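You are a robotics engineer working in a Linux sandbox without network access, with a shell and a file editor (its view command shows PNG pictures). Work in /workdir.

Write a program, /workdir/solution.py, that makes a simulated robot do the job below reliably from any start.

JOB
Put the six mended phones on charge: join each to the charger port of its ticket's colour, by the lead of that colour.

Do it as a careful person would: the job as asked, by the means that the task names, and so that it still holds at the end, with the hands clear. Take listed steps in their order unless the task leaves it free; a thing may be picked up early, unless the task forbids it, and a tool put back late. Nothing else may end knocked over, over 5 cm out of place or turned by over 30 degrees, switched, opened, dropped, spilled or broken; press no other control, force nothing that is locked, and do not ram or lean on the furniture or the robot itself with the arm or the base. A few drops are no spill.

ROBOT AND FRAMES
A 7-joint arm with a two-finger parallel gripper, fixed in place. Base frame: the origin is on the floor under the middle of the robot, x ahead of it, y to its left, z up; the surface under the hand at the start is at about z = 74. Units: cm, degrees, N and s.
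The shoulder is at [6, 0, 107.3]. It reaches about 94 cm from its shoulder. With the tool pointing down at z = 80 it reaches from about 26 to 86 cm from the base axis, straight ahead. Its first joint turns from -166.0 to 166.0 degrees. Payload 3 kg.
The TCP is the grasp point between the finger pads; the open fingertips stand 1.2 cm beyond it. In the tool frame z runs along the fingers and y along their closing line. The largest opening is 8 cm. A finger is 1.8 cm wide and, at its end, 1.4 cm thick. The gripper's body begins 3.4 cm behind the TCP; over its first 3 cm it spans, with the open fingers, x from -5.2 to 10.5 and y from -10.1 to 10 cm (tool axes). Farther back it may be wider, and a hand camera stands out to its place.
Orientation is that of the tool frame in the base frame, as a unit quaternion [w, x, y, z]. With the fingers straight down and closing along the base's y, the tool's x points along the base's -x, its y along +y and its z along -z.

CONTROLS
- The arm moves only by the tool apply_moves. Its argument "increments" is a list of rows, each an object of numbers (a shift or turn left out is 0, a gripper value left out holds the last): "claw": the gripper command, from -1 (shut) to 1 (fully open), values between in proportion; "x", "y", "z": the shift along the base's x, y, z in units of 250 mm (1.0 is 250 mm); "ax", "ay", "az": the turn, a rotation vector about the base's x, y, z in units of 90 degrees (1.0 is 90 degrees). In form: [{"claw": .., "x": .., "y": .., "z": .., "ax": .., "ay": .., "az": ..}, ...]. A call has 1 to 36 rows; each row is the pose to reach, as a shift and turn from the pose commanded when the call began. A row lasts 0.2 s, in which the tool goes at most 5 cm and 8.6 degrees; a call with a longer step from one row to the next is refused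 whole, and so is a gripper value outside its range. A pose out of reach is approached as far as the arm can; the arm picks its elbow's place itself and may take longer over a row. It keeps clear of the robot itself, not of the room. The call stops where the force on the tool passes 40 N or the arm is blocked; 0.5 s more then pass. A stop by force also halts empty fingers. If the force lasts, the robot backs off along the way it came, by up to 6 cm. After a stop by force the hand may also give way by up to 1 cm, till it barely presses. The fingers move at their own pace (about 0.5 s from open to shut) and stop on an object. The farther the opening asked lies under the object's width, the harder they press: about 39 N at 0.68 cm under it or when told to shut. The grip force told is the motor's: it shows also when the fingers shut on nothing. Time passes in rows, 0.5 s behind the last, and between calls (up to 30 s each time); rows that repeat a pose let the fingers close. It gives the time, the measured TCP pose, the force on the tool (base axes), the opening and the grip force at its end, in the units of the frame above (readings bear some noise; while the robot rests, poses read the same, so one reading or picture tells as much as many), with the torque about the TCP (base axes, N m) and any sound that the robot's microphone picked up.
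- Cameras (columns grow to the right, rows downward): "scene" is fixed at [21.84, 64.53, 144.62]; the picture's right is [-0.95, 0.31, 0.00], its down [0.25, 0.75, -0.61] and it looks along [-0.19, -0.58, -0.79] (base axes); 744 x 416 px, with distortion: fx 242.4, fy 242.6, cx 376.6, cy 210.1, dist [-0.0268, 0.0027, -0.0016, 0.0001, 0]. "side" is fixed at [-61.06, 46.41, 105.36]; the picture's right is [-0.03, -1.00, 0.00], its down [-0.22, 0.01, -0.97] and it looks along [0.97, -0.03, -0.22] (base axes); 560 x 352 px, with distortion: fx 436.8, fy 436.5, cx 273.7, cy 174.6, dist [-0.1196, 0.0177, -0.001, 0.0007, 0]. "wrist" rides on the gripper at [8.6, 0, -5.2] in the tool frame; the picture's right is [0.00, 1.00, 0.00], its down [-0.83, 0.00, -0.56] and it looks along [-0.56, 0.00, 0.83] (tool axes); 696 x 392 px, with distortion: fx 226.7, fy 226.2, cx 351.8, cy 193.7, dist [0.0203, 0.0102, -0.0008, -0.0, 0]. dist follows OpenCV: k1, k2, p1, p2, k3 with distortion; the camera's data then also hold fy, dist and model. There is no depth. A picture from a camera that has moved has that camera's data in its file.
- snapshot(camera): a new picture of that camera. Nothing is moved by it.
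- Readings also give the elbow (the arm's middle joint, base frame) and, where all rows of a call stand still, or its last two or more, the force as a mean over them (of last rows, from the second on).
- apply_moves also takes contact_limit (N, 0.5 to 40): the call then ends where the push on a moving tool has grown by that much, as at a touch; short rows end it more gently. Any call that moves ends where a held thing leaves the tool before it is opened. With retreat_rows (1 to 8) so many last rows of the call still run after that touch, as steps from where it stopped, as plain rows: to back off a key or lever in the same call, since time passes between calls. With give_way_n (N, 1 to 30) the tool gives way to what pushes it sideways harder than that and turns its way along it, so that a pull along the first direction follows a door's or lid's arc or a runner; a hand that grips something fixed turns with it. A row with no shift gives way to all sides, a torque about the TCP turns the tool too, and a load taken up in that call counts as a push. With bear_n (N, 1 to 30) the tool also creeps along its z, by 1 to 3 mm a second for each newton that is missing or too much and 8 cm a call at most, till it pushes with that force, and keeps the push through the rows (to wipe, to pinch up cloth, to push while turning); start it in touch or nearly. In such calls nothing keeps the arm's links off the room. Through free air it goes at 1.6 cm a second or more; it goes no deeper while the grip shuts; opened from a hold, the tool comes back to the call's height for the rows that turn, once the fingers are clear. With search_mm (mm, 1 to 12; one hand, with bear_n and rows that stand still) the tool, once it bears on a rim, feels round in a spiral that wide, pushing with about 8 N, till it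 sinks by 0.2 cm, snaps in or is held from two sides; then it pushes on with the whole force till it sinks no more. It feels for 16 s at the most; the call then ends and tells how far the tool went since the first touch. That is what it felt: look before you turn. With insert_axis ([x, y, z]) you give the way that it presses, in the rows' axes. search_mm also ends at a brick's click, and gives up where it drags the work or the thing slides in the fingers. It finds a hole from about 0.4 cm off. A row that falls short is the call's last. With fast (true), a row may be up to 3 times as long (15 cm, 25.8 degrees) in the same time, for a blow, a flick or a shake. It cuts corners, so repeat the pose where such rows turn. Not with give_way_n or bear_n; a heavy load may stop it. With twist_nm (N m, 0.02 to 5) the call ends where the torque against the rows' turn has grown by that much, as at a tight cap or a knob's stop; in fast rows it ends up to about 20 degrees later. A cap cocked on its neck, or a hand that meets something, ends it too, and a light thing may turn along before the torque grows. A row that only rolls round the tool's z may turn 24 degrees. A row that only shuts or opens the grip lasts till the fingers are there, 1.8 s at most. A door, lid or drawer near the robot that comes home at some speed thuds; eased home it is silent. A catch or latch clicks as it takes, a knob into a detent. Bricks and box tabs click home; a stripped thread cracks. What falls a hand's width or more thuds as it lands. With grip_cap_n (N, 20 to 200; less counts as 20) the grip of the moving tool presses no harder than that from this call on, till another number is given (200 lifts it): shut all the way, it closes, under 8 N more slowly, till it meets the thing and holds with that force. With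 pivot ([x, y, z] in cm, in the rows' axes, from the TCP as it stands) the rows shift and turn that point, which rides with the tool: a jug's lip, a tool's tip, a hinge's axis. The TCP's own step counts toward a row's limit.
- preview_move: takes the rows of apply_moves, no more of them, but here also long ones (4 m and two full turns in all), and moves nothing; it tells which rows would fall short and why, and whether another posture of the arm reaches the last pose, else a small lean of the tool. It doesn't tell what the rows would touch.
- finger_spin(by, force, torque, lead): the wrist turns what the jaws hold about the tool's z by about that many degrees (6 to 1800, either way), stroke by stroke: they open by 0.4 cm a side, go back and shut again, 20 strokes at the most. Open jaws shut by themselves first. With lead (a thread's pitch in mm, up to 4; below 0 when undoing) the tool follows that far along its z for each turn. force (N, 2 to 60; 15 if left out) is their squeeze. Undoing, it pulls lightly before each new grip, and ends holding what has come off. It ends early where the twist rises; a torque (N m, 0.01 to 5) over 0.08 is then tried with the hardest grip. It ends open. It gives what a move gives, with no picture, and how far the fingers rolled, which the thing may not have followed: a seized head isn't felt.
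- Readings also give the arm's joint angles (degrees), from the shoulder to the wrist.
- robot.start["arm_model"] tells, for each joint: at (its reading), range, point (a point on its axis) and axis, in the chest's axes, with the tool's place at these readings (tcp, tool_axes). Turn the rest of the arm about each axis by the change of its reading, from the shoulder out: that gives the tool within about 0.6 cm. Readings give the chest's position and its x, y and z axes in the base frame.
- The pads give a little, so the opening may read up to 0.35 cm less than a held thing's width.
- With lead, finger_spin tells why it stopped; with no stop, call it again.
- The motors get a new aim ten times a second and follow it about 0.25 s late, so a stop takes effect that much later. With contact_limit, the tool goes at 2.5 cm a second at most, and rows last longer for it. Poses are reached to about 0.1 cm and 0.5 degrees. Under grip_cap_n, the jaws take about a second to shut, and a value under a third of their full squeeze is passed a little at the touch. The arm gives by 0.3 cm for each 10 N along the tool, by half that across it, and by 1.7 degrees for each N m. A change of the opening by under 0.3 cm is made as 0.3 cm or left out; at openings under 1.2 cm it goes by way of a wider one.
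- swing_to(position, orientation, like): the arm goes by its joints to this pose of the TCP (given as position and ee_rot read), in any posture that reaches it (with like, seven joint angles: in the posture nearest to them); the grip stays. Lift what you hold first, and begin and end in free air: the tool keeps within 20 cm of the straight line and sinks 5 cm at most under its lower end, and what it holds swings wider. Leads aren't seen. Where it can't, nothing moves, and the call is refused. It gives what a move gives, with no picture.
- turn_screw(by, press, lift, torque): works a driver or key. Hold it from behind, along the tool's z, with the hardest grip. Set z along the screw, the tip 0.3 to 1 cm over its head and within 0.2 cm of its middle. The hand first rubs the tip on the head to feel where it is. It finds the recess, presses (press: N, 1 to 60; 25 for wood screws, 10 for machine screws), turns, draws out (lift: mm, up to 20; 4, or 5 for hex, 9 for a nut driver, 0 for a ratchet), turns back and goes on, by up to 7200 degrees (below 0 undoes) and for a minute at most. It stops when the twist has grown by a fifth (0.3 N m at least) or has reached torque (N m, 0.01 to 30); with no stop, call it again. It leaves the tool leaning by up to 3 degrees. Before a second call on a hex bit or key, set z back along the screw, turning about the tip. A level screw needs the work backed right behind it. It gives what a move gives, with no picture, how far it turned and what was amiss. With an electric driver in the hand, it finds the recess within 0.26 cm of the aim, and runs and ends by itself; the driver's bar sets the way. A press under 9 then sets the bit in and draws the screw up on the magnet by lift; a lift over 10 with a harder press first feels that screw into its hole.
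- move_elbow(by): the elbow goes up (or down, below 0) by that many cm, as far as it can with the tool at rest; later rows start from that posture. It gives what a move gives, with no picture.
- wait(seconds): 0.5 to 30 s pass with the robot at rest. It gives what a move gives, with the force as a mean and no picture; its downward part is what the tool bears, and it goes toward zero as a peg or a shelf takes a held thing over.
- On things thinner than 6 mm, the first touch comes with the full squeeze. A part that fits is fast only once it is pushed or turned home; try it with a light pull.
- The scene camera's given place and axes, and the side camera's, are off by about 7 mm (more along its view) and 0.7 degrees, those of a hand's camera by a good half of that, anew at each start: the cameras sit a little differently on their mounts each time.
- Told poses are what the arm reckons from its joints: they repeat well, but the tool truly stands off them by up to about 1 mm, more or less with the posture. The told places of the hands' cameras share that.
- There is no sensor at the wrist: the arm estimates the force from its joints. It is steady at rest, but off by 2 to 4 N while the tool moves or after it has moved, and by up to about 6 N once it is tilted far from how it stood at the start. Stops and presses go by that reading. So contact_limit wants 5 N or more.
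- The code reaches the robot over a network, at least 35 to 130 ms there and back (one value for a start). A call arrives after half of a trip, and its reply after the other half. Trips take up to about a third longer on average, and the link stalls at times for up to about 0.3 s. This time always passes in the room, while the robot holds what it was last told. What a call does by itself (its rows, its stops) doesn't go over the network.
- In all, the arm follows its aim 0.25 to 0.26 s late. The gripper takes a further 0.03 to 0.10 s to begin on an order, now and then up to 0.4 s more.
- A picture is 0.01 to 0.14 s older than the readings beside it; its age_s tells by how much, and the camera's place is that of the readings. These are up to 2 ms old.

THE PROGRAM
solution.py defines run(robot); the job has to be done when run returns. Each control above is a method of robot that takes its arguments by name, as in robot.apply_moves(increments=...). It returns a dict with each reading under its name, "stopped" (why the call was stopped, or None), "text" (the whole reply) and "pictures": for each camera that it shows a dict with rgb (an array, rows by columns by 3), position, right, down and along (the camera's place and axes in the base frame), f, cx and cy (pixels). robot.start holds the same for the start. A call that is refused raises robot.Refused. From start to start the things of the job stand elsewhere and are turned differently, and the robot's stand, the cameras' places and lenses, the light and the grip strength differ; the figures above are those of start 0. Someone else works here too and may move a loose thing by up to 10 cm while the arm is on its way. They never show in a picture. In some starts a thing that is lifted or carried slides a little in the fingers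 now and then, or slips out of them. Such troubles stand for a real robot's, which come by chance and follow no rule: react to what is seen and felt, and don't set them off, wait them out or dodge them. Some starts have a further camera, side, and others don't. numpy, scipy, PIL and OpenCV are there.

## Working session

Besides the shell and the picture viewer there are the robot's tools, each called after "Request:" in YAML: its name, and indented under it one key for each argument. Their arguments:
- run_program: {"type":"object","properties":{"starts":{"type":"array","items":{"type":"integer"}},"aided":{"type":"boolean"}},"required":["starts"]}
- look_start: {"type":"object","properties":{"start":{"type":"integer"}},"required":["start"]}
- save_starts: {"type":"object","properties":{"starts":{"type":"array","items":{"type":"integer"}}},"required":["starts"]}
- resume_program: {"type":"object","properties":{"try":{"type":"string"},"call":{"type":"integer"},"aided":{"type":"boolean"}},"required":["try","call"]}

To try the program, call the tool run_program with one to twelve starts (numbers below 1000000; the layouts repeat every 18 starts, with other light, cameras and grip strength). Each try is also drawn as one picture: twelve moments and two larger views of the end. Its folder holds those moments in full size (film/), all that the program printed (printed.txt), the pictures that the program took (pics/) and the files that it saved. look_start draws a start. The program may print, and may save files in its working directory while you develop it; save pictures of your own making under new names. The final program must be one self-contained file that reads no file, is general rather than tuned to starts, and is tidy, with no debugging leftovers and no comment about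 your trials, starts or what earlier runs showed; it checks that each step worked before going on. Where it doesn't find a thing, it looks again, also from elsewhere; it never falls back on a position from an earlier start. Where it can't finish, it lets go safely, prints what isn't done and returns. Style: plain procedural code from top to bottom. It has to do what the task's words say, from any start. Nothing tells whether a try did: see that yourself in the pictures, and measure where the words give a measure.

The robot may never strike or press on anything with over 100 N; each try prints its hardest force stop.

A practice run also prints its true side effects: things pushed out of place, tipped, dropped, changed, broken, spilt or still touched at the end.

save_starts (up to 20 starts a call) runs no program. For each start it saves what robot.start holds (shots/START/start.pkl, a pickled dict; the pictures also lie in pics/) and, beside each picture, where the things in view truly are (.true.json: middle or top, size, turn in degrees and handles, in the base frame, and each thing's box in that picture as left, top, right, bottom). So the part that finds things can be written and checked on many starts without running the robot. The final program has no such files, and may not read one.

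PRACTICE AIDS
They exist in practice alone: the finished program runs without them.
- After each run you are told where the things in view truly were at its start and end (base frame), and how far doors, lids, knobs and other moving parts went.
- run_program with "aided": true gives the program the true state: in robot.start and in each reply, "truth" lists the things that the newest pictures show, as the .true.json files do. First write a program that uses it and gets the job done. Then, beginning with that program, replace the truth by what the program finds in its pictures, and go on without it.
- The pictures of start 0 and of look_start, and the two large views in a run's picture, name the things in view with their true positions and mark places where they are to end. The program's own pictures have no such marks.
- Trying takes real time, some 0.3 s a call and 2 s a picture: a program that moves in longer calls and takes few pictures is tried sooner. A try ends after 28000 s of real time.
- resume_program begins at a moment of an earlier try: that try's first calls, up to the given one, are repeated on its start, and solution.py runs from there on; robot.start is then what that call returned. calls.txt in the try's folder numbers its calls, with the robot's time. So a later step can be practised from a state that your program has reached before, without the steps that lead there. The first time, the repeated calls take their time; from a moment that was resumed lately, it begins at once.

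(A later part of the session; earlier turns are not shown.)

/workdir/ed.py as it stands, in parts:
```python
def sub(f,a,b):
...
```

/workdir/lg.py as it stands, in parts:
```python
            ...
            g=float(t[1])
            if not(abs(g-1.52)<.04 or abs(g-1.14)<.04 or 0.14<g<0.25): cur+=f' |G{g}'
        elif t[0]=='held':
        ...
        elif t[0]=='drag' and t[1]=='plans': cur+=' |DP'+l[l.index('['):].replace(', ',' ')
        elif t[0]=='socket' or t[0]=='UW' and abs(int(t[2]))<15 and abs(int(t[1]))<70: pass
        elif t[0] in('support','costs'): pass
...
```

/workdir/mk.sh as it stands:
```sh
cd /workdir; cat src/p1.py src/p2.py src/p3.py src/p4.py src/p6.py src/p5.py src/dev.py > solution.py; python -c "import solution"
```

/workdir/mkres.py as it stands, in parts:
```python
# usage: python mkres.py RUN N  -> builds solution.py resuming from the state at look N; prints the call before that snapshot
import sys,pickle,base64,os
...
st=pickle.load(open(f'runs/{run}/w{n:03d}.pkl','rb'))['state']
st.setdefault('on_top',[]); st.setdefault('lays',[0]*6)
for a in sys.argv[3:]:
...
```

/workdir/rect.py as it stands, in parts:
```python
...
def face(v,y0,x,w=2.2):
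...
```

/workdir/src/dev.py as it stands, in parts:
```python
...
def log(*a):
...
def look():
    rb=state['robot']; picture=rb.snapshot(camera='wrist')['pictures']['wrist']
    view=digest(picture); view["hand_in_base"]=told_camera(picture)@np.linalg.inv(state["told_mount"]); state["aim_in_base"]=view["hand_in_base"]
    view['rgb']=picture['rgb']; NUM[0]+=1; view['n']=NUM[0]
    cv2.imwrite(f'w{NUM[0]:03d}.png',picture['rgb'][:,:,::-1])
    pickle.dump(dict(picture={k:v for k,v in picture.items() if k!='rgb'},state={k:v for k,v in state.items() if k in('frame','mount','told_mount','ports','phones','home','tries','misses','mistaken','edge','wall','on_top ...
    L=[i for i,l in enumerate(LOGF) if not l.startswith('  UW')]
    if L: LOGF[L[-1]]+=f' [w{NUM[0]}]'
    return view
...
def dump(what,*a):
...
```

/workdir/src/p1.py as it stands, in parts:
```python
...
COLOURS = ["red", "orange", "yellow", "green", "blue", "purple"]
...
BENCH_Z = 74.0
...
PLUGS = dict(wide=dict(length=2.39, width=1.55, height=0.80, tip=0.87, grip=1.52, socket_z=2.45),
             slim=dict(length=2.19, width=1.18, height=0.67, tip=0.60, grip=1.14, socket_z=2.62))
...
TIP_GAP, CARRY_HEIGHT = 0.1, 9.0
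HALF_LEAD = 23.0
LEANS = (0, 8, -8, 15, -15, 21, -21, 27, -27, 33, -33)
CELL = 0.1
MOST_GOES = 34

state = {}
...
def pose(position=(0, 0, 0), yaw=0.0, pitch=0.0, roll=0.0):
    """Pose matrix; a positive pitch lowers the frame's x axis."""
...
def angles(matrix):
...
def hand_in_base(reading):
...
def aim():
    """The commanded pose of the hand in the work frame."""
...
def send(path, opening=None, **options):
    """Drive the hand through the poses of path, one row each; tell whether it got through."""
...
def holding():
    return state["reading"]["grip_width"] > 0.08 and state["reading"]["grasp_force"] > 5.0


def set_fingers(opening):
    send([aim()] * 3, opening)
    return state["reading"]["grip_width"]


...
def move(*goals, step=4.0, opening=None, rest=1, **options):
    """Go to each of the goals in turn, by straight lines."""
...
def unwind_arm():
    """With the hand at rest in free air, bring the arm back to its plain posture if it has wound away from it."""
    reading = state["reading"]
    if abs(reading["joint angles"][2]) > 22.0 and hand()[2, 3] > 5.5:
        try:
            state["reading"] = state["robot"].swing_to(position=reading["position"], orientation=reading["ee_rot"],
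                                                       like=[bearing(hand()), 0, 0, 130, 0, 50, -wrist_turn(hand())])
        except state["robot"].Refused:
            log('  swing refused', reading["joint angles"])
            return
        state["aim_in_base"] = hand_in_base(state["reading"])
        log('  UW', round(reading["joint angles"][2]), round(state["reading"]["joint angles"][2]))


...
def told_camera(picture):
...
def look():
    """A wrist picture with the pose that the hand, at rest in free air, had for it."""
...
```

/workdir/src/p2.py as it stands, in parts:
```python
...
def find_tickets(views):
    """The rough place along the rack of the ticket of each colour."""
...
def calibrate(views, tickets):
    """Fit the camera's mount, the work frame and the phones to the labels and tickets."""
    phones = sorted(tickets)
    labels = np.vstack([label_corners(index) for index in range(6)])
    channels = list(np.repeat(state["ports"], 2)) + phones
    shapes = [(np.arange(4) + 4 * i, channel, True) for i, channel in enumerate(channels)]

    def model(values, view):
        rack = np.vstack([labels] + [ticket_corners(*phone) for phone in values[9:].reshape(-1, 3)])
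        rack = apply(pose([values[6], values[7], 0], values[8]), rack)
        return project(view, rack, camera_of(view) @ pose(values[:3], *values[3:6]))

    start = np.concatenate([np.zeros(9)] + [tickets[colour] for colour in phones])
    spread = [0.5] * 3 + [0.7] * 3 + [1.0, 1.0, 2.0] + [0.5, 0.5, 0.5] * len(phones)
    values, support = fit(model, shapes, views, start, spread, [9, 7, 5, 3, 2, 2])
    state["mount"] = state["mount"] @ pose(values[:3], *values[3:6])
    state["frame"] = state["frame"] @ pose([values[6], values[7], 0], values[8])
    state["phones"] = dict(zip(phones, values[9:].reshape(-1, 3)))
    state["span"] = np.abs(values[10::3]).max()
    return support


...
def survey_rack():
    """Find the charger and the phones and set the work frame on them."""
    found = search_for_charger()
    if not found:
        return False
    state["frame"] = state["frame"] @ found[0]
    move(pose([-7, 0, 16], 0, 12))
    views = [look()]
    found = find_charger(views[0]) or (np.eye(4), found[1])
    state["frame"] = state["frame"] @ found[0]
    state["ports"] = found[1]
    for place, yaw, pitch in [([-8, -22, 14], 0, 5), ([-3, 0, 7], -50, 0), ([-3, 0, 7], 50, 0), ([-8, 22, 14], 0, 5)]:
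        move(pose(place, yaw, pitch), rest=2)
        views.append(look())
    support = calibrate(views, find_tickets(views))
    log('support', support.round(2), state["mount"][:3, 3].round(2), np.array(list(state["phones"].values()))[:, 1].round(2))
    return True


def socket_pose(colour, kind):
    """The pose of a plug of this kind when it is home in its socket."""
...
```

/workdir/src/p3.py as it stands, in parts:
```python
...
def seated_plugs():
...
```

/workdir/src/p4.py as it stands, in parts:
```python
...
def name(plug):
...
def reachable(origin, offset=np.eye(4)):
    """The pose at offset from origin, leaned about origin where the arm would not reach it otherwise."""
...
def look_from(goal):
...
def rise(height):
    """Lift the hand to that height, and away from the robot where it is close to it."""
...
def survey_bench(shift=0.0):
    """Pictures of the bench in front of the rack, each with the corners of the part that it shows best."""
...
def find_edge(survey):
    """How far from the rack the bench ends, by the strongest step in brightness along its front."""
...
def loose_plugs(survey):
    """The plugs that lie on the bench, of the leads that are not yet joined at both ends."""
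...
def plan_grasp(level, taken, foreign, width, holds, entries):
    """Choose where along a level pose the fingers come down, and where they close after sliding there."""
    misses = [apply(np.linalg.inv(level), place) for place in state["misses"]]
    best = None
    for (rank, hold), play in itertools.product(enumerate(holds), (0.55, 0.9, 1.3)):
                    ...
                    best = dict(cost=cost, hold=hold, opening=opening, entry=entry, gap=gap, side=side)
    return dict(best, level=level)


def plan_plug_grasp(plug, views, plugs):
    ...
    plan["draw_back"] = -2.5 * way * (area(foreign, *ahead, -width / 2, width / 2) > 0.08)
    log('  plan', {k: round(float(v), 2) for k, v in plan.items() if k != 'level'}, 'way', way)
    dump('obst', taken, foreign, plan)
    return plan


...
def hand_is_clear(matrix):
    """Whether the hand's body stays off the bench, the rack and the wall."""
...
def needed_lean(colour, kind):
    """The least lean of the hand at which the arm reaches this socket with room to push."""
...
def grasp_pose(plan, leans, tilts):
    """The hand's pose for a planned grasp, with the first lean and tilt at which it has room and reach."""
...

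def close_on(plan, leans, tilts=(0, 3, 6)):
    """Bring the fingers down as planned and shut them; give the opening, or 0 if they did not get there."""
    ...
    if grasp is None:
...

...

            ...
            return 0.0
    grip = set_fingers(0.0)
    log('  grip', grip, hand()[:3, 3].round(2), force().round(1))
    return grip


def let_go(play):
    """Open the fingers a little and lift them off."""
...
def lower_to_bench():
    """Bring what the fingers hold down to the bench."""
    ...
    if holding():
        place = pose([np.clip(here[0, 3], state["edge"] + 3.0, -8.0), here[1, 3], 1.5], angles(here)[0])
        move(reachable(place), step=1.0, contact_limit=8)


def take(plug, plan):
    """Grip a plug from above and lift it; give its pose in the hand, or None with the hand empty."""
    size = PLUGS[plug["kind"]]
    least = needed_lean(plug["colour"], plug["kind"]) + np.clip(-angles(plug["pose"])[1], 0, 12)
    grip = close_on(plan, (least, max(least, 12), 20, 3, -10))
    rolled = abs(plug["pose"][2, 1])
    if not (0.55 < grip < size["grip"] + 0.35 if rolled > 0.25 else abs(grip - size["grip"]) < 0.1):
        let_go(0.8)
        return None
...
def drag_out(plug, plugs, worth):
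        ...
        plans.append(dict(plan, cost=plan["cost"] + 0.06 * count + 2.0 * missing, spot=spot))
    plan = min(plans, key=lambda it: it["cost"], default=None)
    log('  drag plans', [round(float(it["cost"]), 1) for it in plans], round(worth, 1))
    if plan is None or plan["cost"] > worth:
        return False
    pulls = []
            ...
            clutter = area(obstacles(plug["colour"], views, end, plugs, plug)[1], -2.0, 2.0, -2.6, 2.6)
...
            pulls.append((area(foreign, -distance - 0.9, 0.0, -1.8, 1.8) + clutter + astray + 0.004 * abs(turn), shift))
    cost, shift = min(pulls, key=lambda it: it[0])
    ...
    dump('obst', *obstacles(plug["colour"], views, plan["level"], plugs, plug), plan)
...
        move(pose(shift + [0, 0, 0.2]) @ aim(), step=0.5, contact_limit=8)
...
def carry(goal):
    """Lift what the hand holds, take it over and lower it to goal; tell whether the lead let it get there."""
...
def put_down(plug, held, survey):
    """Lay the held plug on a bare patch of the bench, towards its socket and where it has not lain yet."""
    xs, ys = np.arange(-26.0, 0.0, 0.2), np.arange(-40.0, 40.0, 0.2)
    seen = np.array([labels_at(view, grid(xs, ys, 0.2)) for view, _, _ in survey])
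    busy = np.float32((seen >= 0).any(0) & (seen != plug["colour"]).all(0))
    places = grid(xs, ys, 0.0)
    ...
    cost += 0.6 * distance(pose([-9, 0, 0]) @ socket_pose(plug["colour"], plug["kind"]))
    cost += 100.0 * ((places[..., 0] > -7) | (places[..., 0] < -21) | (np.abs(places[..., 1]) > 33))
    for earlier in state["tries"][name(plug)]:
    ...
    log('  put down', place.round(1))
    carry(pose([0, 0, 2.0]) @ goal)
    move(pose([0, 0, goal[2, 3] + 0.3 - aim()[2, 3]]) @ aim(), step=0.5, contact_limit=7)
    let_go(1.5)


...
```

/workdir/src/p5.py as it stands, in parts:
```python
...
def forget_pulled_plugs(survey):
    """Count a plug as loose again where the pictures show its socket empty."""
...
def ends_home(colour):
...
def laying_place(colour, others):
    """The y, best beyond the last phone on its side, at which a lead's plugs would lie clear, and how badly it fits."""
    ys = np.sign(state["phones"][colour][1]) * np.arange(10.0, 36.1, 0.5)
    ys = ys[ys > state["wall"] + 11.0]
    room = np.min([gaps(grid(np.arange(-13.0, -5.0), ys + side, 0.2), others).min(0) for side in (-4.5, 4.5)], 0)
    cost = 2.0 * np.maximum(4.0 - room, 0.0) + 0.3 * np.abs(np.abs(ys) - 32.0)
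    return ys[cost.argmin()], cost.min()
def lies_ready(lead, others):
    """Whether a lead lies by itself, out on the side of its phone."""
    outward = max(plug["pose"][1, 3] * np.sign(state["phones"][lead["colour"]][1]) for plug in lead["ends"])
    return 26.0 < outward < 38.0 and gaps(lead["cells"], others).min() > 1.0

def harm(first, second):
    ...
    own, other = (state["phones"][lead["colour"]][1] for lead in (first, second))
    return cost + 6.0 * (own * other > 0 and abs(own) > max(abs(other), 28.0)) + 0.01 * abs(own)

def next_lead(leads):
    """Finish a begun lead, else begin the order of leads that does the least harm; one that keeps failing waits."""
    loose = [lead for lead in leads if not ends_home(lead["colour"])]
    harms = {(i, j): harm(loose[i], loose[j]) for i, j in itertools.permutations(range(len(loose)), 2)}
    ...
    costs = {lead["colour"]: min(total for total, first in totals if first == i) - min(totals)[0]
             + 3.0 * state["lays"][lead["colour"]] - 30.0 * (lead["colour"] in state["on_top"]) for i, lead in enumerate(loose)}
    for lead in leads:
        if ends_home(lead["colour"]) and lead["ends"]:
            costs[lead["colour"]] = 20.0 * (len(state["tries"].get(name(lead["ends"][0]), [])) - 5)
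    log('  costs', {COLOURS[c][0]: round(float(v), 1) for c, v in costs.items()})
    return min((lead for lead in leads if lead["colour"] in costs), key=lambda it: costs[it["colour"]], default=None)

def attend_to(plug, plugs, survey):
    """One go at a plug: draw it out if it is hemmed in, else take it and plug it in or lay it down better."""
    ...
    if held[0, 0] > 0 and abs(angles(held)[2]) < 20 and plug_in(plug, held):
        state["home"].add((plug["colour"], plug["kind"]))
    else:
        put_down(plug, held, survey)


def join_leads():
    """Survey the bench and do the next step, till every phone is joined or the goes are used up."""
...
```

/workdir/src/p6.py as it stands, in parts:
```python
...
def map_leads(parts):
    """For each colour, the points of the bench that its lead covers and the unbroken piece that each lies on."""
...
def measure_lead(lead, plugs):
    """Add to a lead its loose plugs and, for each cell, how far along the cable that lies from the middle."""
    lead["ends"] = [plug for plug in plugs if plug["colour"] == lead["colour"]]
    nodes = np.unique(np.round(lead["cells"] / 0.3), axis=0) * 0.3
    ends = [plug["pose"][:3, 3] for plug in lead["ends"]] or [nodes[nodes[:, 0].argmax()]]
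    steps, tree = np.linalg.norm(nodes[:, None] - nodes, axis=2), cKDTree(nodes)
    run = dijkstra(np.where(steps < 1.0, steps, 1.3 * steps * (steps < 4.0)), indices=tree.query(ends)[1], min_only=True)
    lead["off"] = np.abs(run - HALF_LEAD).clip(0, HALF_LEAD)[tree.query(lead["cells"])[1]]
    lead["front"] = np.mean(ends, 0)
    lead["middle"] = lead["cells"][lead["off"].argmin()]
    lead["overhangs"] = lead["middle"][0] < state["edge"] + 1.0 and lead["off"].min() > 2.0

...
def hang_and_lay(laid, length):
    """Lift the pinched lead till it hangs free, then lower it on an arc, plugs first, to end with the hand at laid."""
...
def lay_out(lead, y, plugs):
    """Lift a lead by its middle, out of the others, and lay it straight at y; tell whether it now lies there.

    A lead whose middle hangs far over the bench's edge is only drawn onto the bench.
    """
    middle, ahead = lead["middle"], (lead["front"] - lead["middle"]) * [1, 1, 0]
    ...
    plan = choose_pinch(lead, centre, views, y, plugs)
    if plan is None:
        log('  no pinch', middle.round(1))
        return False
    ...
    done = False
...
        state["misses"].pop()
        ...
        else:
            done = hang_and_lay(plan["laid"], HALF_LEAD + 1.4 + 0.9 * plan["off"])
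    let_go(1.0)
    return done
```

View /workdir/v/a.png

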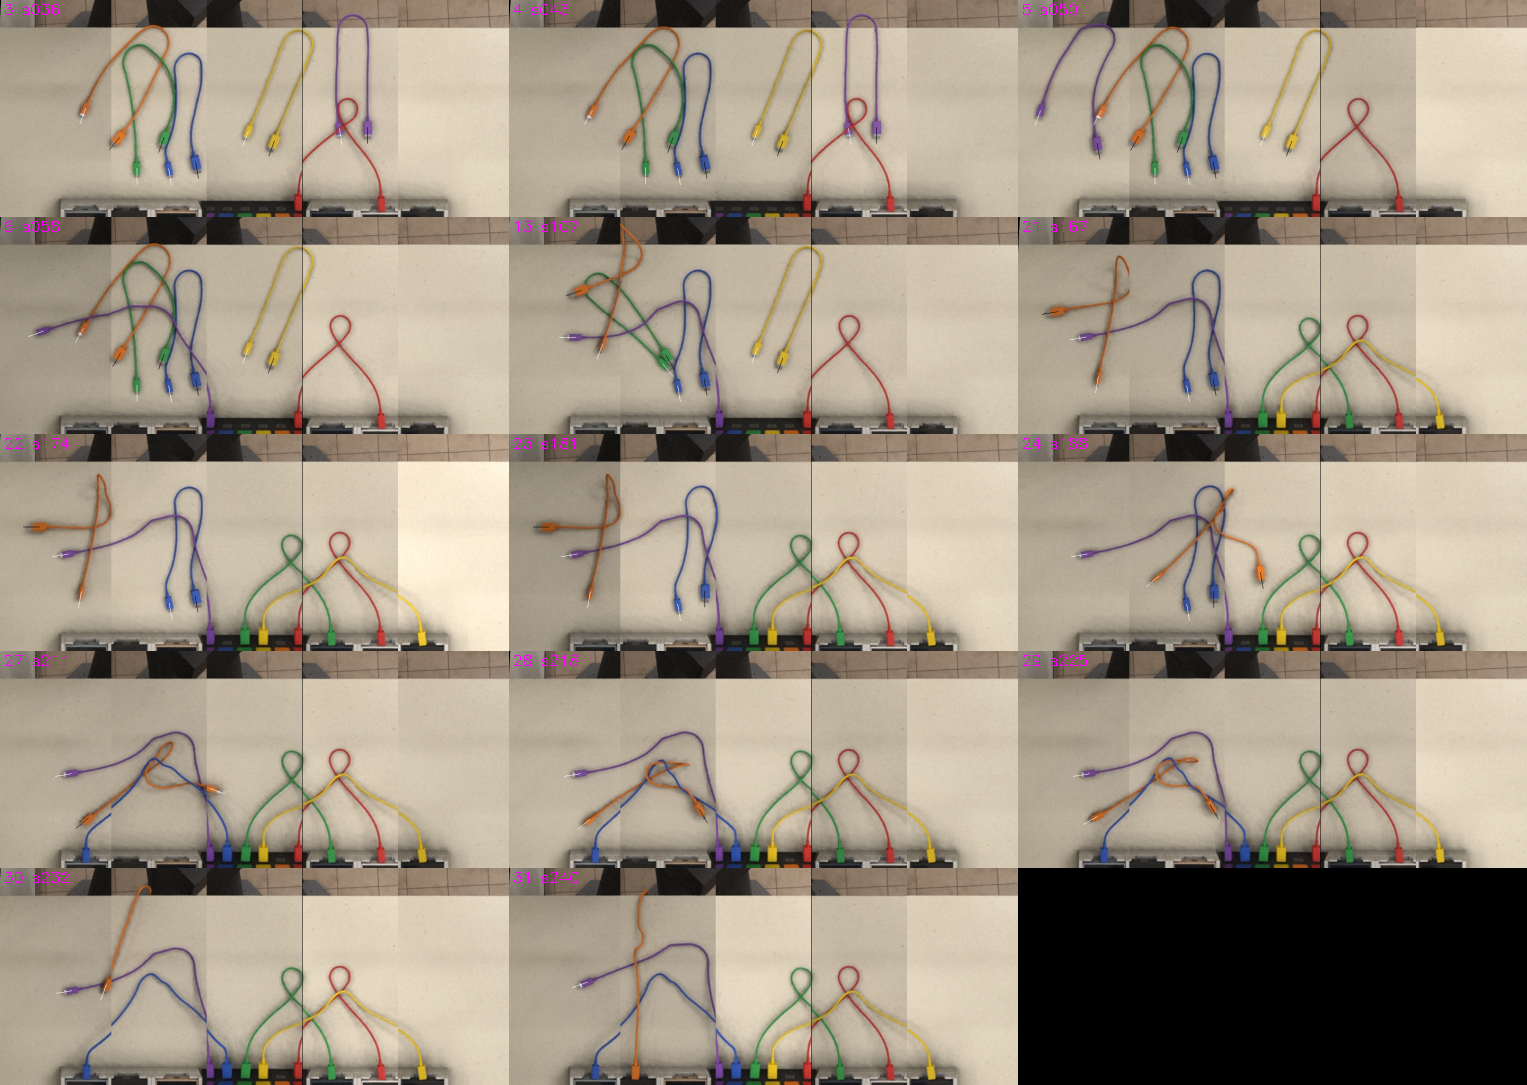

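```bash
cd /workdir && python - <<'E'
from ed import sub
sub('src/p1.py','MOST_GOES = 34','MOST_GOES = 60')
sub('src/p1.py','[2]) > 22.0 and','[2]) > 28.0 and')
sub('src/p1.py','''def set_fingers(opening):
    send([aim()] * 3, opening)
''','''def set_fingers(opening, **options):
    send([aim()] * 3, opening, **options)
''')
sub('src/p1.py','state["reading"]["grip_width"] > 0.08 and','state["reading"]["grip_width"] > 0.06 and')
sub('src/p4.py','''    grip = set_fingers(0.0)
''','''    grip = set_fingers(0.0, grip_cap_n=plan["squeeze"])
''')
sub('src/p4.py','''    return dict(best, level=level)
''','''    return dict(best, level=level, squeeze=20 if width < 0.72 else 200)
''')
sub('src/p4.py','if 0.1 < close_on(plan, LEANS, [0]) < 0.6:','if 0.06 < close_on(plan, LEANS, [0]) < 0.6:')
sub('src/p4.py','''    plan = min(plans, key=lambda it: it["cost"], default=None)
''','''    plans.sort(key=lambda it: it["cost"])
    plan = next((it for it in plans if it["cost"] < worth and grasp_pose(it, LEANS, [0]) is not None), None)
''')
sub('src/p4.py','''    if plan is None or plan["cost"] > worth:
''','''    if plan is None:
''')
sub('src/p4.py','''            astray = max(end[0, 3] + 6.0, 0.0) + 3.0 * max(state["edge"] + 10.0 - plan["spot"][0, 3] - shift[0], 0.0)
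''','''            astray = (max(end[0, 3] + 6.0, 0.0) + max(state["wall"] + 10.0 - end[1, 3], 0.0)
                      + 3.0 * max(state["edge"] + 10.0 - plan["spot"][0, 3] - shift[0], 0.0))
''')
sub('src/p4.py','''def take(plug, plan):
    """Grip a plug from above and lift it; give its pose in the hand, or None with the hand empty."""
    size = PLUGS[plug["kind"]]
    least = needed_lean(plug["colour"], plug["kind"]) + np.clip(-angles(plug["pose"])[1], 0, 12)
    grip = close_on(plan, (least, max(least, 12), 20, 3, -10))
''','''def take(plug, plan):
    """Grip a plug from above and lift it; give its pose in the hand, or None with the hand empty."""
    size = PLUGS[plug["kind"]]
    grip = close_on(plan, plan["leans"], TILTS)
''')
sub('src/p4.py','def close_on(plan, leans, tilts=(0, 3, 6)):','def close_on(plan, leans, tilts):')
sub('src/p1.py','CELL = 0.1\n','TILTS = (0, 3, 6)\nCELL = 0.1\n')
sub('src/p4.py','''    log('  plan', {k: round(float(v), 2) for k, v in plan.items() if k != 'level'}, 'way', way)
''','''    least = needed_lean(plug["colour"], plug["kind"]) + np.clip(-angles(plug["pose"])[1], 0, 12)
    plan["leans"] = (least, max(least, 12), 20, 3, -10)
    plan["cost"] += 20.0 * (grasp_pose(plan, plan["leans"], TILTS) is None)
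    log('  plan', {k: round(float(v), 2) for k, v in plan.items() if k not in ('level','leans')}, 'way', way)
''')
sub('src/p4.py','''    """Lay the held plug on a bare patch of the bench, towards its socket and where it has not lain yet."""''','''    """Lay the held plug on a bare patch of the bench, towards its socket and where it has not lain yet.

    A plug that is held on edge is let go from a rolled hand, so that it topples onto its face.
    """''')
sub('src/p4.py','(np.abs(places[..., 1]) > 33))','(np.abs(places[..., 1]) > state["span"]))')
sub('src/p4.py','''    carry(pose([0, 0, 2.0]) @ goal)
    move(pose([0, 0, goal[2, 3] + 0.3 - aim()[2, 3]]) @ aim(), step=0.5, contact_limit=7)
    let_go(1.5)
''','''    favoured = 0.1 * (-1) ** len(state["tries"][name(plug)])
    roll = max((0, 38, -38), key=lambda it: abs((pose(roll=it) @ held)[2, 2]) + favoured * np.sign(it))
    rolled = [pose([0, 0, z]) @ goal @ pose(roll=roll) for z in (4.5, 5.5, 6.5, 7.5) if roll]
    rolled = next((option for option in rolled if hand_is_clear(option)), None)
    if carry(pose([0, 0, 2.0]) @ goal if rolled is None else rolled) and rolled is not None:
        log('  rolled', roll)
    else:
        move(pose([*aim()[:2, 3], goal[2, 3] + 0.3], *angles(aim())[:2]), step=0.5, contact_limit=7)
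    let_go(1.5)
''')
# p6
sub('src/p6.py','''    """Add to a lead its loose plugs and, for each cell, how far along the cable that lies from the middle."""
    lead["ends"] = [plug for plug in plugs if plug["colour"] == lead["colour"]]
''','''    """Add to a lead its loose plugs and, for each cell, how far along the cable that lies from the place to lift it by.

    That place is the middle or, once one end is home, two thirds of the way to the other.
    """
    lead["ends"] = [plug for plug in plugs if plug["colour"] == lead["colour"]]
    lead["seats"] = [plug for plug in seated_plugs() if plug["colour"] == lead["colour"]]
''')
sub('src/p6.py','for plug in lead["ends"]] or [nodes','for plug in lead["seats"] or lead["ends"]] or [nodes')
sub('src/p6.py','np.abs(run - HALF_LEAD).clip','np.abs(run - HALF_LEAD * (1.35 if lead["seats"] else 1.0)).clip')
sub('src/p6.py','lead["overhangs"] = lead["middle"][0] < state["edge"] + 1.0 and lead["off"].min() > 2.0','lead["overhangs"] = lead["middle"][0] < state["edge"] + 1.0 and lead["off"].min() > 2.0 and not lead["seats"]')
sub('src/p6.py','''    A lead whose middle hangs far over the bench's edge is only drawn onto the bench.
''','''    A lead that can't be had by its middle, or has one end home, is only drawn onto the bench or into the open.
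''')
sub('src/p6.py','if 0.1 < close_on(plan, LEANS, [0]) < 0.45:','if 0.06 < close_on(plan, LEANS, [0]) < 0.5:')
sub('src/p6.py','''        else:
            done = hang_and_lay(''','''        elif lead["seats"] or plan["off"] > 7.5:
            log('  DRAW')
            if not carry(reachable(pose([-11.0 if aim()[0, 3] < -26.0 else -23.0, y, 1.5], angles(aim())[0]))):
                lower_to_bench()
        else:
            done = hang_and_lay(''')
sub('src/p4.py','''        place = pose([np.clip(here[0, 3], state["edge"] + 3.0, -8.0), here[1, 3], 1.5], angles(here)[0])''','''        place = pose([np.clip(here[0, 3], state["edge"] + 3.0, -8.0), here[1, 3], 1.5], angles(here)[0])''')
# p5
sub('src/p5.py','np.arange(10.0, 36.1, 0.5)','np.arange(10.0, state["span"] + 4.0, 0.5)')
sub('src/p5.py','ys > state["wall"] + 11.0','ys > state["wall"] + 12.0')
sub('src/p5.py','np.abs(np.abs(ys) - 32.0)','np.abs(np.abs(ys) - state["span"])')
sub('src/p5.py','26.0 < outward < 38.0 and','abs(outward - state["span"]) < 6.0 and')
sub('src/p5.py','max(abs(other), 28.0)','max(abs(other), state["span"] - 4.0)')
sub('src/p5.py','+ 3.0 * state["lays"][lead["colour"]] - 30.0','+ 0.5 * state["goes"][lead["colour"]] ** 2 - 30.0')
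sub('src/p5.py','''    for lead in leads:
        if ends_home(lead["colour"]) and lead["ends"]:
            costs[lead["colour"]] = 20.0 * (len(state["tries"].get(name(lead["ends"][0]), [])) - 5)
''','''    costs.update({lead["colour"]: 10.0 * state["goes"][lead["colour"]] - 70.0 for lead in leads if lead["seats"]})
''')
sub('src/p5.py','loose = [lead for lead in leads if not ends_home(lead["colour"])]','loose = [lead for lead in leads if not lead["seats"]]')
sub('src/p5.py','min((lead for lead in leads if lead["colour"] in costs), key=','min(leads, key=')
sub('src/p5.py','''        state["home"].add((plug["colour"], plug["kind"]))
''','''        state["home"].add((plug["colour"], plug["kind"]))
        state["goes"][plug["colour"]] = 0
''')
s=open('src/p5.py').read()
a=s.index('def join_leads():')
s=s[:a]+'''def work_on(lead, others, plugs, survey):
    """One go at a lead: take a plug of it if it lies ready for that, else move the lead."""
    colour, goes, on_top = lead["colour"], state["goes"][lead["colour"]], lead["colour"] in state["on_top"]
    state["on_top"] = state["on_top"][1:] if on_top else []
    state["goes"][colour] += not on_top
    if lead["seats"]:
        ready = goes % 4 < 3
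        seat, socket = (socket_pose(colour, kind)[1, 3] for kind in sorted(PLUGS, key=lambda it: it != lead["seats"][0]["kind"]))
        y = np.clip(socket, seat - 12.0, seat + 12.0)
    else:
        ready = on_top or goes % 6 > 3 or goes < 2 and len(lead["ends"]) == 2 and lies_ready(lead, others)
        y = laying_place(colour, others)[0]
    if ready and lead["ends"]:
        plug = min(lead["ends"], key=lambda it: abs(it["pose"][1, 3]) + 10 * len(state["tries"].get(name(it), [])))
        log(state['turn'], name(plug), 'of', len(plugs), plug["pose"][:3, 3].round(1), angles(plug["pose"]).round(), 't', state["reading"]["time_s"])
        attend_to(plug, [other for other in plugs if other is not plug], survey)
        return
    log(state['turn'], 'LAY', COLOURS[colour], round(y, 1), round(laying_place(colour, others)[1], 1), 't', state["reading"]["time_s"])
    if lay_out(lead, y, plugs):
        state["on_top"] = [colour] * 2


def join_leads():
    """Survey the bench and do the next step, till every phone is joined or the goes are used up."""
    blind = 0
    for turn in range(MOST_GOES + 1):
        survey = survey_bench(4.0 * blind)
        forget_pulled_plugs(survey)
        dump('survey', survey, []); state['turn'] = turn
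        if len(state["home"]) == 2 * len(state["phones"]) or blind > 2 or turn == MOST_GOES:
            return
        if turn == 0:
            state["edge"] = find_edge(survey)
        plugs, leads = loose_plugs(survey), map_leads(survey)
        dump('survey', survey, plugs)
        seen = [lead for lead in leads if len(lead["cells"]) and lead["colour"] in state["phones"] and ends_home(lead["colour"]) < 2]
        for lead in seen:
            measure_lead(lead, plugs)
            state["wall"] = min(state["wall"], lead["cells"][:, 1].min() - 0.3)
        lead = next_lead(seen)
        blind = blind + 1 if lead is None else 0
        if lead is not None:
            work_on(lead, np.vstack([other["cells"] for other in leads if other is not lead]), plugs, survey)


def run(robot):
    state.update(robot=robot, reading=robot.start, frame=pose([0, 0, BENCH_Z]), aim_in_base=hand_in_base(robot.start),
                 home=set(), tries={}, misses=[], mistaken=[[] for _ in COLOURS], on_top=[], goes=[0] * len(COLOURS))
    state["told_mount"] = np.linalg.inv(hand_in_base(robot.start)) @ told_camera(robot.start["pictures"]["wrist"])
    state["mount"] = state["told_mount"]
    if not survey_rack():
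        print("Not done: the charger and the phones were not found.")
        return
    try:
        join_leads()
    except robot.Refused as refusal:
        print("Stopped, as a move was refused:", refusal)
        lower_to_bench()
        let_go(1.0)
        rise(CARRY_HEIGHT)
    for colour, kind in itertools.product(range(len(COLOURS)), PLUGS):
        if (colour, kind) not in state["home"]:
            print(f"Not done: the {name(dict(colour=colour, kind=kind))} is not in its socket.")
    print('home', len(state["home"]), 't', state["reading"]["time_s"])
'''
open('src/p5.py','w').write(s)
sub('src/p2.py','''    for place, yaw, pitch in [([-8, -22, 14], 0, 5), ([-3, 0, 7], -50, 0), ([-3, 0, 7], 50, 0), ([-8, 22, 14], 0, 5)]:
        move(pose(place, yaw, pitch), rest=2)
        views.append(look())
    support = calibrate(views, find_tickets(views))
    log('support', support.round(2), state["mount"][:3, 3].round(2), np.array(list(state["phones"].values()))[:, 1].round(2))
    return True
''','''    for shift in ([0, 0, 0], [-3, 4, 5], [-3, -4, 8]):
        for place, yaw, pitch in [([-8, -22, 14], 0, 5), ([-3, 0, 7], -50, 0), ([-3, 0, 7], 50, 0), ([-8, 22, 14], 0, 5)]:
            views.append(look_from(pose(np.add(place, shift), yaw, pitch)))
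        tickets = find_tickets(views)
        if len(tickets) == len(COLOURS):
            break
    if tickets:
        support = calibrate(views, tickets)
        log('support', support.round(2), state["mount"][:3, 3].round(2), np.array(list(state["phones"].values()))[:, 1].round(2))
    return bool(tickets)
''')
sub('src/p2.py','''    state["span"] = np.abs(values[10::3]).max()
''','''    state["span"] = np.abs(values[10::3]).max()
    state["wall"] = -state["span"] - WALL_ROOM
''')
sub('src/p1.py','HALF_LEAD = 23.0\n','HALF_LEAD, WALL_ROOM = 23.0, 13.3\n')
sub('src/dev.py',"'on_top','lays','span')","'on_top','goes','span')")
sub('mkres.py',"st.setdefault('lays',[0]*6)","st.setdefault('goes',[0]*6); st.setdefault('span',32.2)")
sub('lg.py',"abs(int(t[2]))<15 and abs(int(t[1]))<70","abs(int(t[2]))<35 and abs(int(t[1]))<70")
sub('lg.py',"abs(g-1.52)<.04 or abs(g-1.14)<.04 or 0.14<g<0.25","abs(g-1.51)<.06 or abs(g-1.13)<.06 or 0.17<g<0.36")
E
sh mk.sh; python mkres.py 025_start45 229 ; ls runs/025_start45/s2[3-9]*
```

```text
call 1377
runs/025_start45/s232.png
runs/025_start45/s240.png
runs/025_start45/s248.png
runs/025_start45/s253.png
```

```bash
cd /workdir && sh mk.sh && wc -l src/*.py solution.py && cat src/p1.py
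```

```text
    40 src/dev.py
    28 src/dev1.py
    13 src/dev2.py
    20 src/ex1.py
   351 src/p1.py
   145 src/p2.py
   112 src/p3.py
   456 src/p4.py
   139 src/p5.py
   131 src/p6.py
  1374 solution.py
  2809 total
"""Join six phones to a six-port charger, each by the lead of its ticket's colour.

Lengths are in cm and angles in degrees.  The work frame has its origin on the bench under the
middle of the charger's front; x points into the sockets, y to the left and z up.  The hand frame
has its origin between the fingertips; x points away from the wrist camera and z up the fingers.
A plug's frame has its origin in the middle of its coloured body, and x points to its metal tip.
"""
import itertools

import cv2
import numpy as np
from scipy.sparse.csgraph import dijkstra
from scipy.spatial import cKDTree
from scipy.spatial.transform import Rotation

COLOURS = ["red", "orange", "yellow", "green", "blue", "purple"]
HUES = np.radians([0.0, 26.5, 51.0, 137.0, 224.5, 266.0])
BARE, UNSEEN = -1, -2
BENCH_Z = 74.0
SHOULDER = np.array([6.0, 0.0, 107.3])
HAND_LENGTH, WRIST_OFFSET, LEAST_REACH = 21.9, 8.8, 25.0

TCP_IN_HAND = np.array([[-1.0, 0, 0, 0], [0, 1, 0, 0], [0, 0, -1, 1.2], [0, 0, 0, 1]])

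PORT_PITCH = 3.1
TOP_LABEL = dict(x=1.89, z=4.81, length=3.17, width=2.7)
FRONT_LABEL = dict(z=3.98, height=1.11, width=2.43)
TICKET = dict(x=4.21, z=3.08, length=5.78, width=5.05)
RACK_HEIGHT, RACK_LIP = 4.9, 0.9

PLUGS = dict(wide=dict(length=2.39, width=1.55, height=0.80, tip=0.87, grip=1.52, socket_z=2.45),
             slim=dict(length=2.19, width=1.18, height=0.67, tip=0.60, grip=1.14, socket_z=2.62))
RELIEF_LENGTH, RELIEF_WIDTH, CABLE_WIDTH = 1.05, 0.5, 0.35
FINGER_WIDTH, FINGER_THICK, FINGER_ROW = 1.8, 1.42, 245
WRIST_RANGE = (-100.0, 200.0)
TIP_GAP, CARRY_HEIGHT = 0.1, 9.0
HALF_LEAD, WALL_ROOM = 23.0, 13.3
LEANS = (0, 8, -8, 15, -15, 21, -21, 27, -27, 33, -33)
TILTS = (0, 3, 6)
CELL = 0.1
MOST_GOES = 60

state = {}


# ---------------------------------------------------------------- geometry

def pose(position=(0, 0, 0), yaw=0.0, pitch=0.0, roll=0.0):
    """Pose matrix; a positive pitch lowers the frame's x axis."""
    matrix = np.eye(4)
    matrix[:3, :3] = Rotation.from_euler("ZYX", [yaw, pitch, roll], degrees=True).as_matrix()
    matrix[:3, 3] = position
    return matrix


def angles(matrix):
    return Rotation.from_matrix(matrix[:3, :3]).as_euler("ZYX", degrees=True)


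def apply(matrix, points):
    return np.asarray(points, float) @ matrix[:3, :3].T + matrix[:3, 3]


def wrap(angle):
    return (angle + 180.0) % 360.0 - 180.0


def rectangle(centre, side_a, side_b):
    centre, a, b = np.array(centre, float), np.array(side_a) / 2, np.array(side_b) / 2
    return np.array([centre - a - b, centre + a - b, centre + a + b, centre - a + b])


# ---------------------------------------------------------------- arm

def hand_in_base(reading):
    w, x, y, z = reading["ee_rot"]
    tcp = np.eye(4)
    tcp[:3, :3] = Rotation.from_quat([x, y, z, w]).as_matrix()
    tcp[:3, 3] = reading["position"]
    return tcp @ np.linalg.inv(TCP_IN_HAND)


def hand():
    """The measured pose of the hand in the work frame."""
    return np.linalg.inv(state["frame"]) @ hand_in_base(state["reading"])


def aim():
    """The commanded pose of the hand in the work frame."""
    return np.linalg.inv(state["frame"]) @ state["aim_in_base"]


def force():
    """The force on the hand in the work frame."""
    reading = state["reading"]
    return np.array(reading.get("mean force", reading["contact_force"])) @ state["frame"][:3, :3]


def shoulder():
    return apply(np.linalg.inv(state["frame"]), SHOULDER)


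def bearing(matrix):
    """The direction from the shoulder to a pose, in the base frame."""
    x, y, _ = (state["frame"] @ matrix)[:3, 3] - SHOULDER
    return float(np.degrees(np.arctan2(y, x)))


def wrist_turn(matrix):
    """The hand's yaw from the direction that points away from the robot, as the wrist counts it."""
    return float(wrap(angles(state["frame"] @ matrix)[0] - bearing(matrix) - 50.0) + 50.0)


def row_to(matrix, opening=None):
    """The row that takes the hand from its commanded pose to this one."""
    start, goal = state["aim_in_base"] @ TCP_IN_HAND, state["frame"] @ matrix @ TCP_IN_HAND
    shift = (goal[:3, 3] - start[:3, 3]) / 25.0
    turn = Rotation.from_matrix(goal[:3, :3] @ start[:3, :3].T).as_rotvec(degrees=True) / 90.0
    row = dict(zip(["x", "y", "z", "ax", "ay", "az"], map(float, [*shift, *turn])))
    if opening is not None:
        row["claw"] = float(np.clip(opening / 4.0 - 1.0, -1.0, 1.0))
    return row


def send(path, opening=None, **options):
    """Drive the hand through the poses of path, one row each; tell whether it got through."""
    for first in range(0, len(path), 36):
        part = path[first:first + 36]
        state["reading"] = state["robot"].apply_moves(increments=[row_to(goal, opening) for goal in part], **options)
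        state["aim_in_base"] = state["frame"] @ part[-1]
        if state["reading"]["stopped"] or "short by" in state["reading"]["text"]:
            log('  STOP', state["reading"]["stopped"], hand()[:3, 3].round(2), aim()[:3, 3].round(2), force().round(1))
            state["aim_in_base"] = hand_in_base(state["reading"])
            return False
    return True


def in_reach(matrix):
    """Whether the arm gets the hand there without folding up."""
    x, y, z = apply(np.linalg.inv(matrix), shoulder())
    return (np.hypot(np.hypot(x, y) - WRIST_OFFSET, z - HAND_LENGTH) > LEAST_REACH
            and "would fall short" not in state["robot"].preview_move(increments=[row_to(matrix)]))


def holding():
    return state["reading"]["grip_width"] > 0.06 and state["reading"]["grasp_force"] > 5.0


def set_fingers(opening, **options):
    send([aim()] * 3, opening, **options)
    return state["reading"]["grip_width"]


def line(start, goal, step, turn_step=4.8):
    """Poses from start to goal, turning the way that the wrist allows."""
    first, last = angles(start), angles(goal)
    turn = wrap(last - first)
    turn[0] += 360.0 * round((wrist_turn(goal) - wrist_turn(start) - turn[0]) / 360.0)
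    shift = goal[:3, 3] - start[:3, 3]
    count = int(max(1, np.ceil(np.linalg.norm(shift) / step), np.ceil(np.abs(turn).sum() / turn_step)))
    return [pose(start[:3, 3] + shift * i / count, *(first + turn * i / count)) for i in range(1, count + 1)]


def move(*goals, step=4.0, opening=None, rest=1, **options):
    """Go to each of the goals in turn, by straight lines."""
    path = [aim()]
    for goal in goals:
        path += line(path[-1], goal, step)
    return send(path[1:] + path[-1:] * rest, opening, **options)


def unwind_arm():
    """With the hand at rest in free air, bring the arm back to its plain posture if it has wound away from it."""
    reading = state["reading"]
    if abs(reading["joint angles"][2]) > 28.0 and hand()[2, 3] > 5.5:
        try:
            state["reading"] = state["robot"].swing_to(position=reading["position"], orientation=reading["ee_rot"],
                                                       like=[bearing(hand()), 0, 0, 130, 0, 50, -wrist_turn(hand())])
        except state["robot"].Refused:
            log('  swing refused', reading["joint angles"])
            return
        state["aim_in_base"] = hand_in_base(state["reading"])
        log('  UW', round(reading["joint angles"][2]), round(state["reading"]["joint angles"][2]))


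def travel(goal, step=4.0, opening=None):
    """Go through free air in legs short enough for the arm to keep its posture; tell whether the hand got there."""
    for _ in range(2):
        path = line(aim(), goal, step)
        through = True
        for leg in np.array_split(np.array(path), np.ceil(len(path) * step / 48.0)):
            through = through and send([*leg, leg[-1]], opening)
            unwind_arm()
        if through or "left the tool" in state["reading"]["text"]:
            break
    return through


# ---------------------------------------------------------------- pictures

def told_camera(picture):
    u, _, vt = np.linalg.svd(np.array([picture["right"], picture["down"], picture["along"]], float).T)
    matrix = np.eye(4)
    matrix[:3, :3] = u @ vt
    matrix[:3, 3] = picture["position"]
    return matrix


def digest(picture):
    """White-balance a picture on the bench, and split it into the six colours."""
    rgb = picture["rgb"].astype(np.float32)
    upper = rgb[:240:3, ::3].reshape(-1, 3)
    plain = upper[upper.min(1) > 0.62 * upper.max(1)]
    plain = plain[plain.sum(1) >= np.median(plain.sum(1))] if len(plain) else upper
    rgb = cv2.GaussianBlur(rgb / np.maximum(np.median(plain, 0), 1.0), (0, 0), 0.5)
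    high, chroma = rgb.max(2), rgb.max(2) - rgb.min(2)
    hue = np.radians(cv2.cvtColor(rgb, cv2.COLOR_RGB2HSV)[..., 0])
    off = np.abs((hue - HUES[:, None, None] + np.pi) % (2 * np.pi) - np.pi).astype(np.float32)
    maps = chroma * np.clip(1.3 - off / 0.33, 0.0, 1.0)
    coloured = (chroma > 0.3 * high) & (chroma > 0.1) & (off.min(0) < 0.33)
    lens = np.array([[picture["f"], 0, picture["cx"]], [0, picture.get("fy", picture["f"]), picture["cy"]], [0, 0, 1]])
    label, faint = (np.where(mask, off.argmin(0), BARE).astype(np.int8) for mask in (coloured, coloured | (maps.max(0) > 0.15)))
    return dict(maps=maps, grey=rgb.mean(2), label=label, faint=faint, lens=lens,
                dist=np.array(picture.get("dist", np.zeros(5)), float))


def look():
    """A wrist picture with the pose that the hand, at rest in free air, had for it."""
    picture = state["robot"].snapshot(camera="wrist")["pictures"]["wrist"]
    view = digest(picture)
    view["hand_in_base"] = told_camera(picture) @ np.linalg.inv(state["told_mount"])
    state["aim_in_base"] = view["hand_in_base"]
    return view


def hand_of(view):
    return np.linalg.inv(state["frame"]) @ view["hand_in_base"]


def camera_of(view):
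    return hand_of(view) @ state["mount"]


def project(view, points, camera=None):
    """Pixels of points; those far outside the field of view are put well off the picture."""
    camera = camera_of(view) if camera is None else camera
    local = (np.asarray(points, float) - camera[:3, 3]) @ camera[:3, :3]
    depth = np.maximum(local[..., 2], 1e-3)
    x, y = np.clip(local[..., 0] / depth, -3, 3), np.clip(local[..., 1] / depth, -3, 3)
    k1, k2, p1, p2, k3 = view["dist"]
    r2 = x * x + y * y
    gain = 1 + r2 * (k1 + r2 * (k2 + r2 * k3))
    u = x * gain + 2 * p1 * x * y + p2 * (r2 + 2 * x * x)
    v = y * gain + 2 * p2 * x * y + p1 * (r2 + 2 * y * y)
    lens = view["lens"]
    return np.stack([lens[0, 0] * u + lens[0, 2], lens[1, 1] * v + lens[1, 2]], -1)


def on_plane(view, pixels, z):
    """The points at height z that these pixels show."""
    camera = camera_of(view)
    flat = cv2.undistortPoints(np.array(pixels, float).reshape(-1, 1, 2), view["lens"], view["dist"]).reshape(-1, 2)
    rays = np.c_[flat, np.ones(len(flat))] @ camera[:3, :3].T
    return camera[:3, 3] + rays * ((z - camera[2, 3]) / np.minimum(rays[:, 2], -1e-3))[:, None]


def sample(image, pixels, outside=0.0, smooth=True):
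    pixels = pixels.astype(np.float32)
    return cv2.remap(image.astype(np.float32, copy=False), pixels[..., 0], pixels[..., 1],
                     cv2.INTER_LINEAR if smooth else cv2.INTER_NEAREST, borderValue=outside)


def grid(xs, ys, z):
    x, y = np.meshgrid(xs, ys, indexing="ij")
    return np.stack([x, y, np.full_like(x, z)], -1)


# ---------------------------------------------------------------- fitting outlines

def outline_marks(view, corners, shapes, reach):
    """Find the edges of convex shapes within reach pixels of their projected corners.

    A shape is (corner indices, map index, whether its outline is closed).  Each mark holds the two
    corners of its side, its place along that side, the edge's pixel and the outward normal.
    """
    height, width = view["label"].shape
    steps = np.arange(-reach - 2.5, reach + 2.51, 0.25)
    marks, tried = [np.zeros((0, 7))], 0
    for indices, channel, closed in shapes:
        points = corners[indices]
        if np.abs(points - [width / 2, height / 2]).max() > width:
            continue
        order = indices[cv2.convexHull(points.astype(np.float32), returnPoints=False).ravel()] if closed else indices
        spots = []
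        for i, j in zip(order, np.roll(order, -1) if closed else order[1:]):
            along = corners[j] - corners[i]
            length = np.linalg.norm(along)
            if length < 5.0:
                continue
            normal = np.array([along[1], -along[0]]) / length
            normal *= np.sign(normal @ (corners[i] - points.mean(0)))
            spots += [[i, j, t, *(corners[i] + t * along), *normal]
                      for t in np.linspace(0.15, 0.85, int(np.clip(length / 3, 2, 12)))]
        spots = np.array(spots).reshape(-1, 7)
        spots = spots[(np.abs(spots[:, 3:5] - [width / 2, height / 2]) < [width / 2 - 8, height / 2 - 8]).all(1)]
        if not len(spots):
            continue
        tried += len(spots)
        profile = sample(view["maps"][channel], spots[:, None, 3:5] + steps[:, None] * spots[:, None, 5:7])
        inner, outer = profile[:, :-20], profile[:, 20:]
        drop = profile[:, 7:-13] - profile[:, 13:-7]
        drop = np.where((outer < 0.45 * inner) & (inner > 0.1), drop, 0.0) / (1 + (steps[10:-10] / (1.5 * reach)) ** 2)
        best = drop.argmax(1)
        around = np.take_along_axis(profile, best[:, None] + np.arange(3, 18), 1)
        share = (around - around[:, -1:]) / np.maximum(around[:, :1] - around[:, -1:], 1e-3)
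        spots[:, 3:5] += (steps[best + 3] + 0.25 * (share.sum(1) - 0.5))[:, None] * spots[:, 5:7]
        marks.append(spots[(drop.max(1) > 0.04) & (best > 0) & (best < drop.shape[1] - 1)])
    return np.vstack(marks), tried


def mark_errors(corners, marks):
    first, second, share = corners[marks[:, 0].astype(int)], corners[marks[:, 1].astype(int)], marks[:, 2:3]
    return ((first + share * (second - first) - marks[:, 3:5]) * marks[:, 5:7]).sum(1)


def fit(model, shapes, views, start, spread, reaches):
    """Adjust the values of model(values, view) -> corner pixels till its shapes lie on the pictures' edges.

    Gives the values and, for each view, the share of the outline that was found where it belongs.
    """
    start, spread = np.array(start, float), np.array(spread, float)
    values = start.copy()
    for reach in reaches:
        found = [outline_marks(view, model(values, view), shapes, reach) for view in views]

        def errors(trial):
            return np.concatenate([mark_errors(model(trial, view), marks) for view, (marks, _) in zip(views, found)])

        error = errors(values)
        slopes = np.array([errors(values + 0.01 * nudge) - error for nudge in np.diag(spread)]).T / 0.01
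        change = np.zeros(len(values))
        for scale in np.array([1.0, 0.6, 0.35, 0.25, 0.25]) * reach:
            weights = 1.0 / (1 + ((error + slopes @ change) / scale) ** 2) ** 2
            change = np.linalg.solve(slopes.T @ (weights[:, None] * slopes) + np.eye(len(values)),
                                     (start - values) / spread - slopes.T @ (weights * error))
        values = values + change * spread
    support = [np.sum(np.abs(mark_errors(model(values, view), marks)) < 1.0) / max(tried, 8)
               for view, (marks, tried) in zip(views, found)]
    return values, np.array(support)
```

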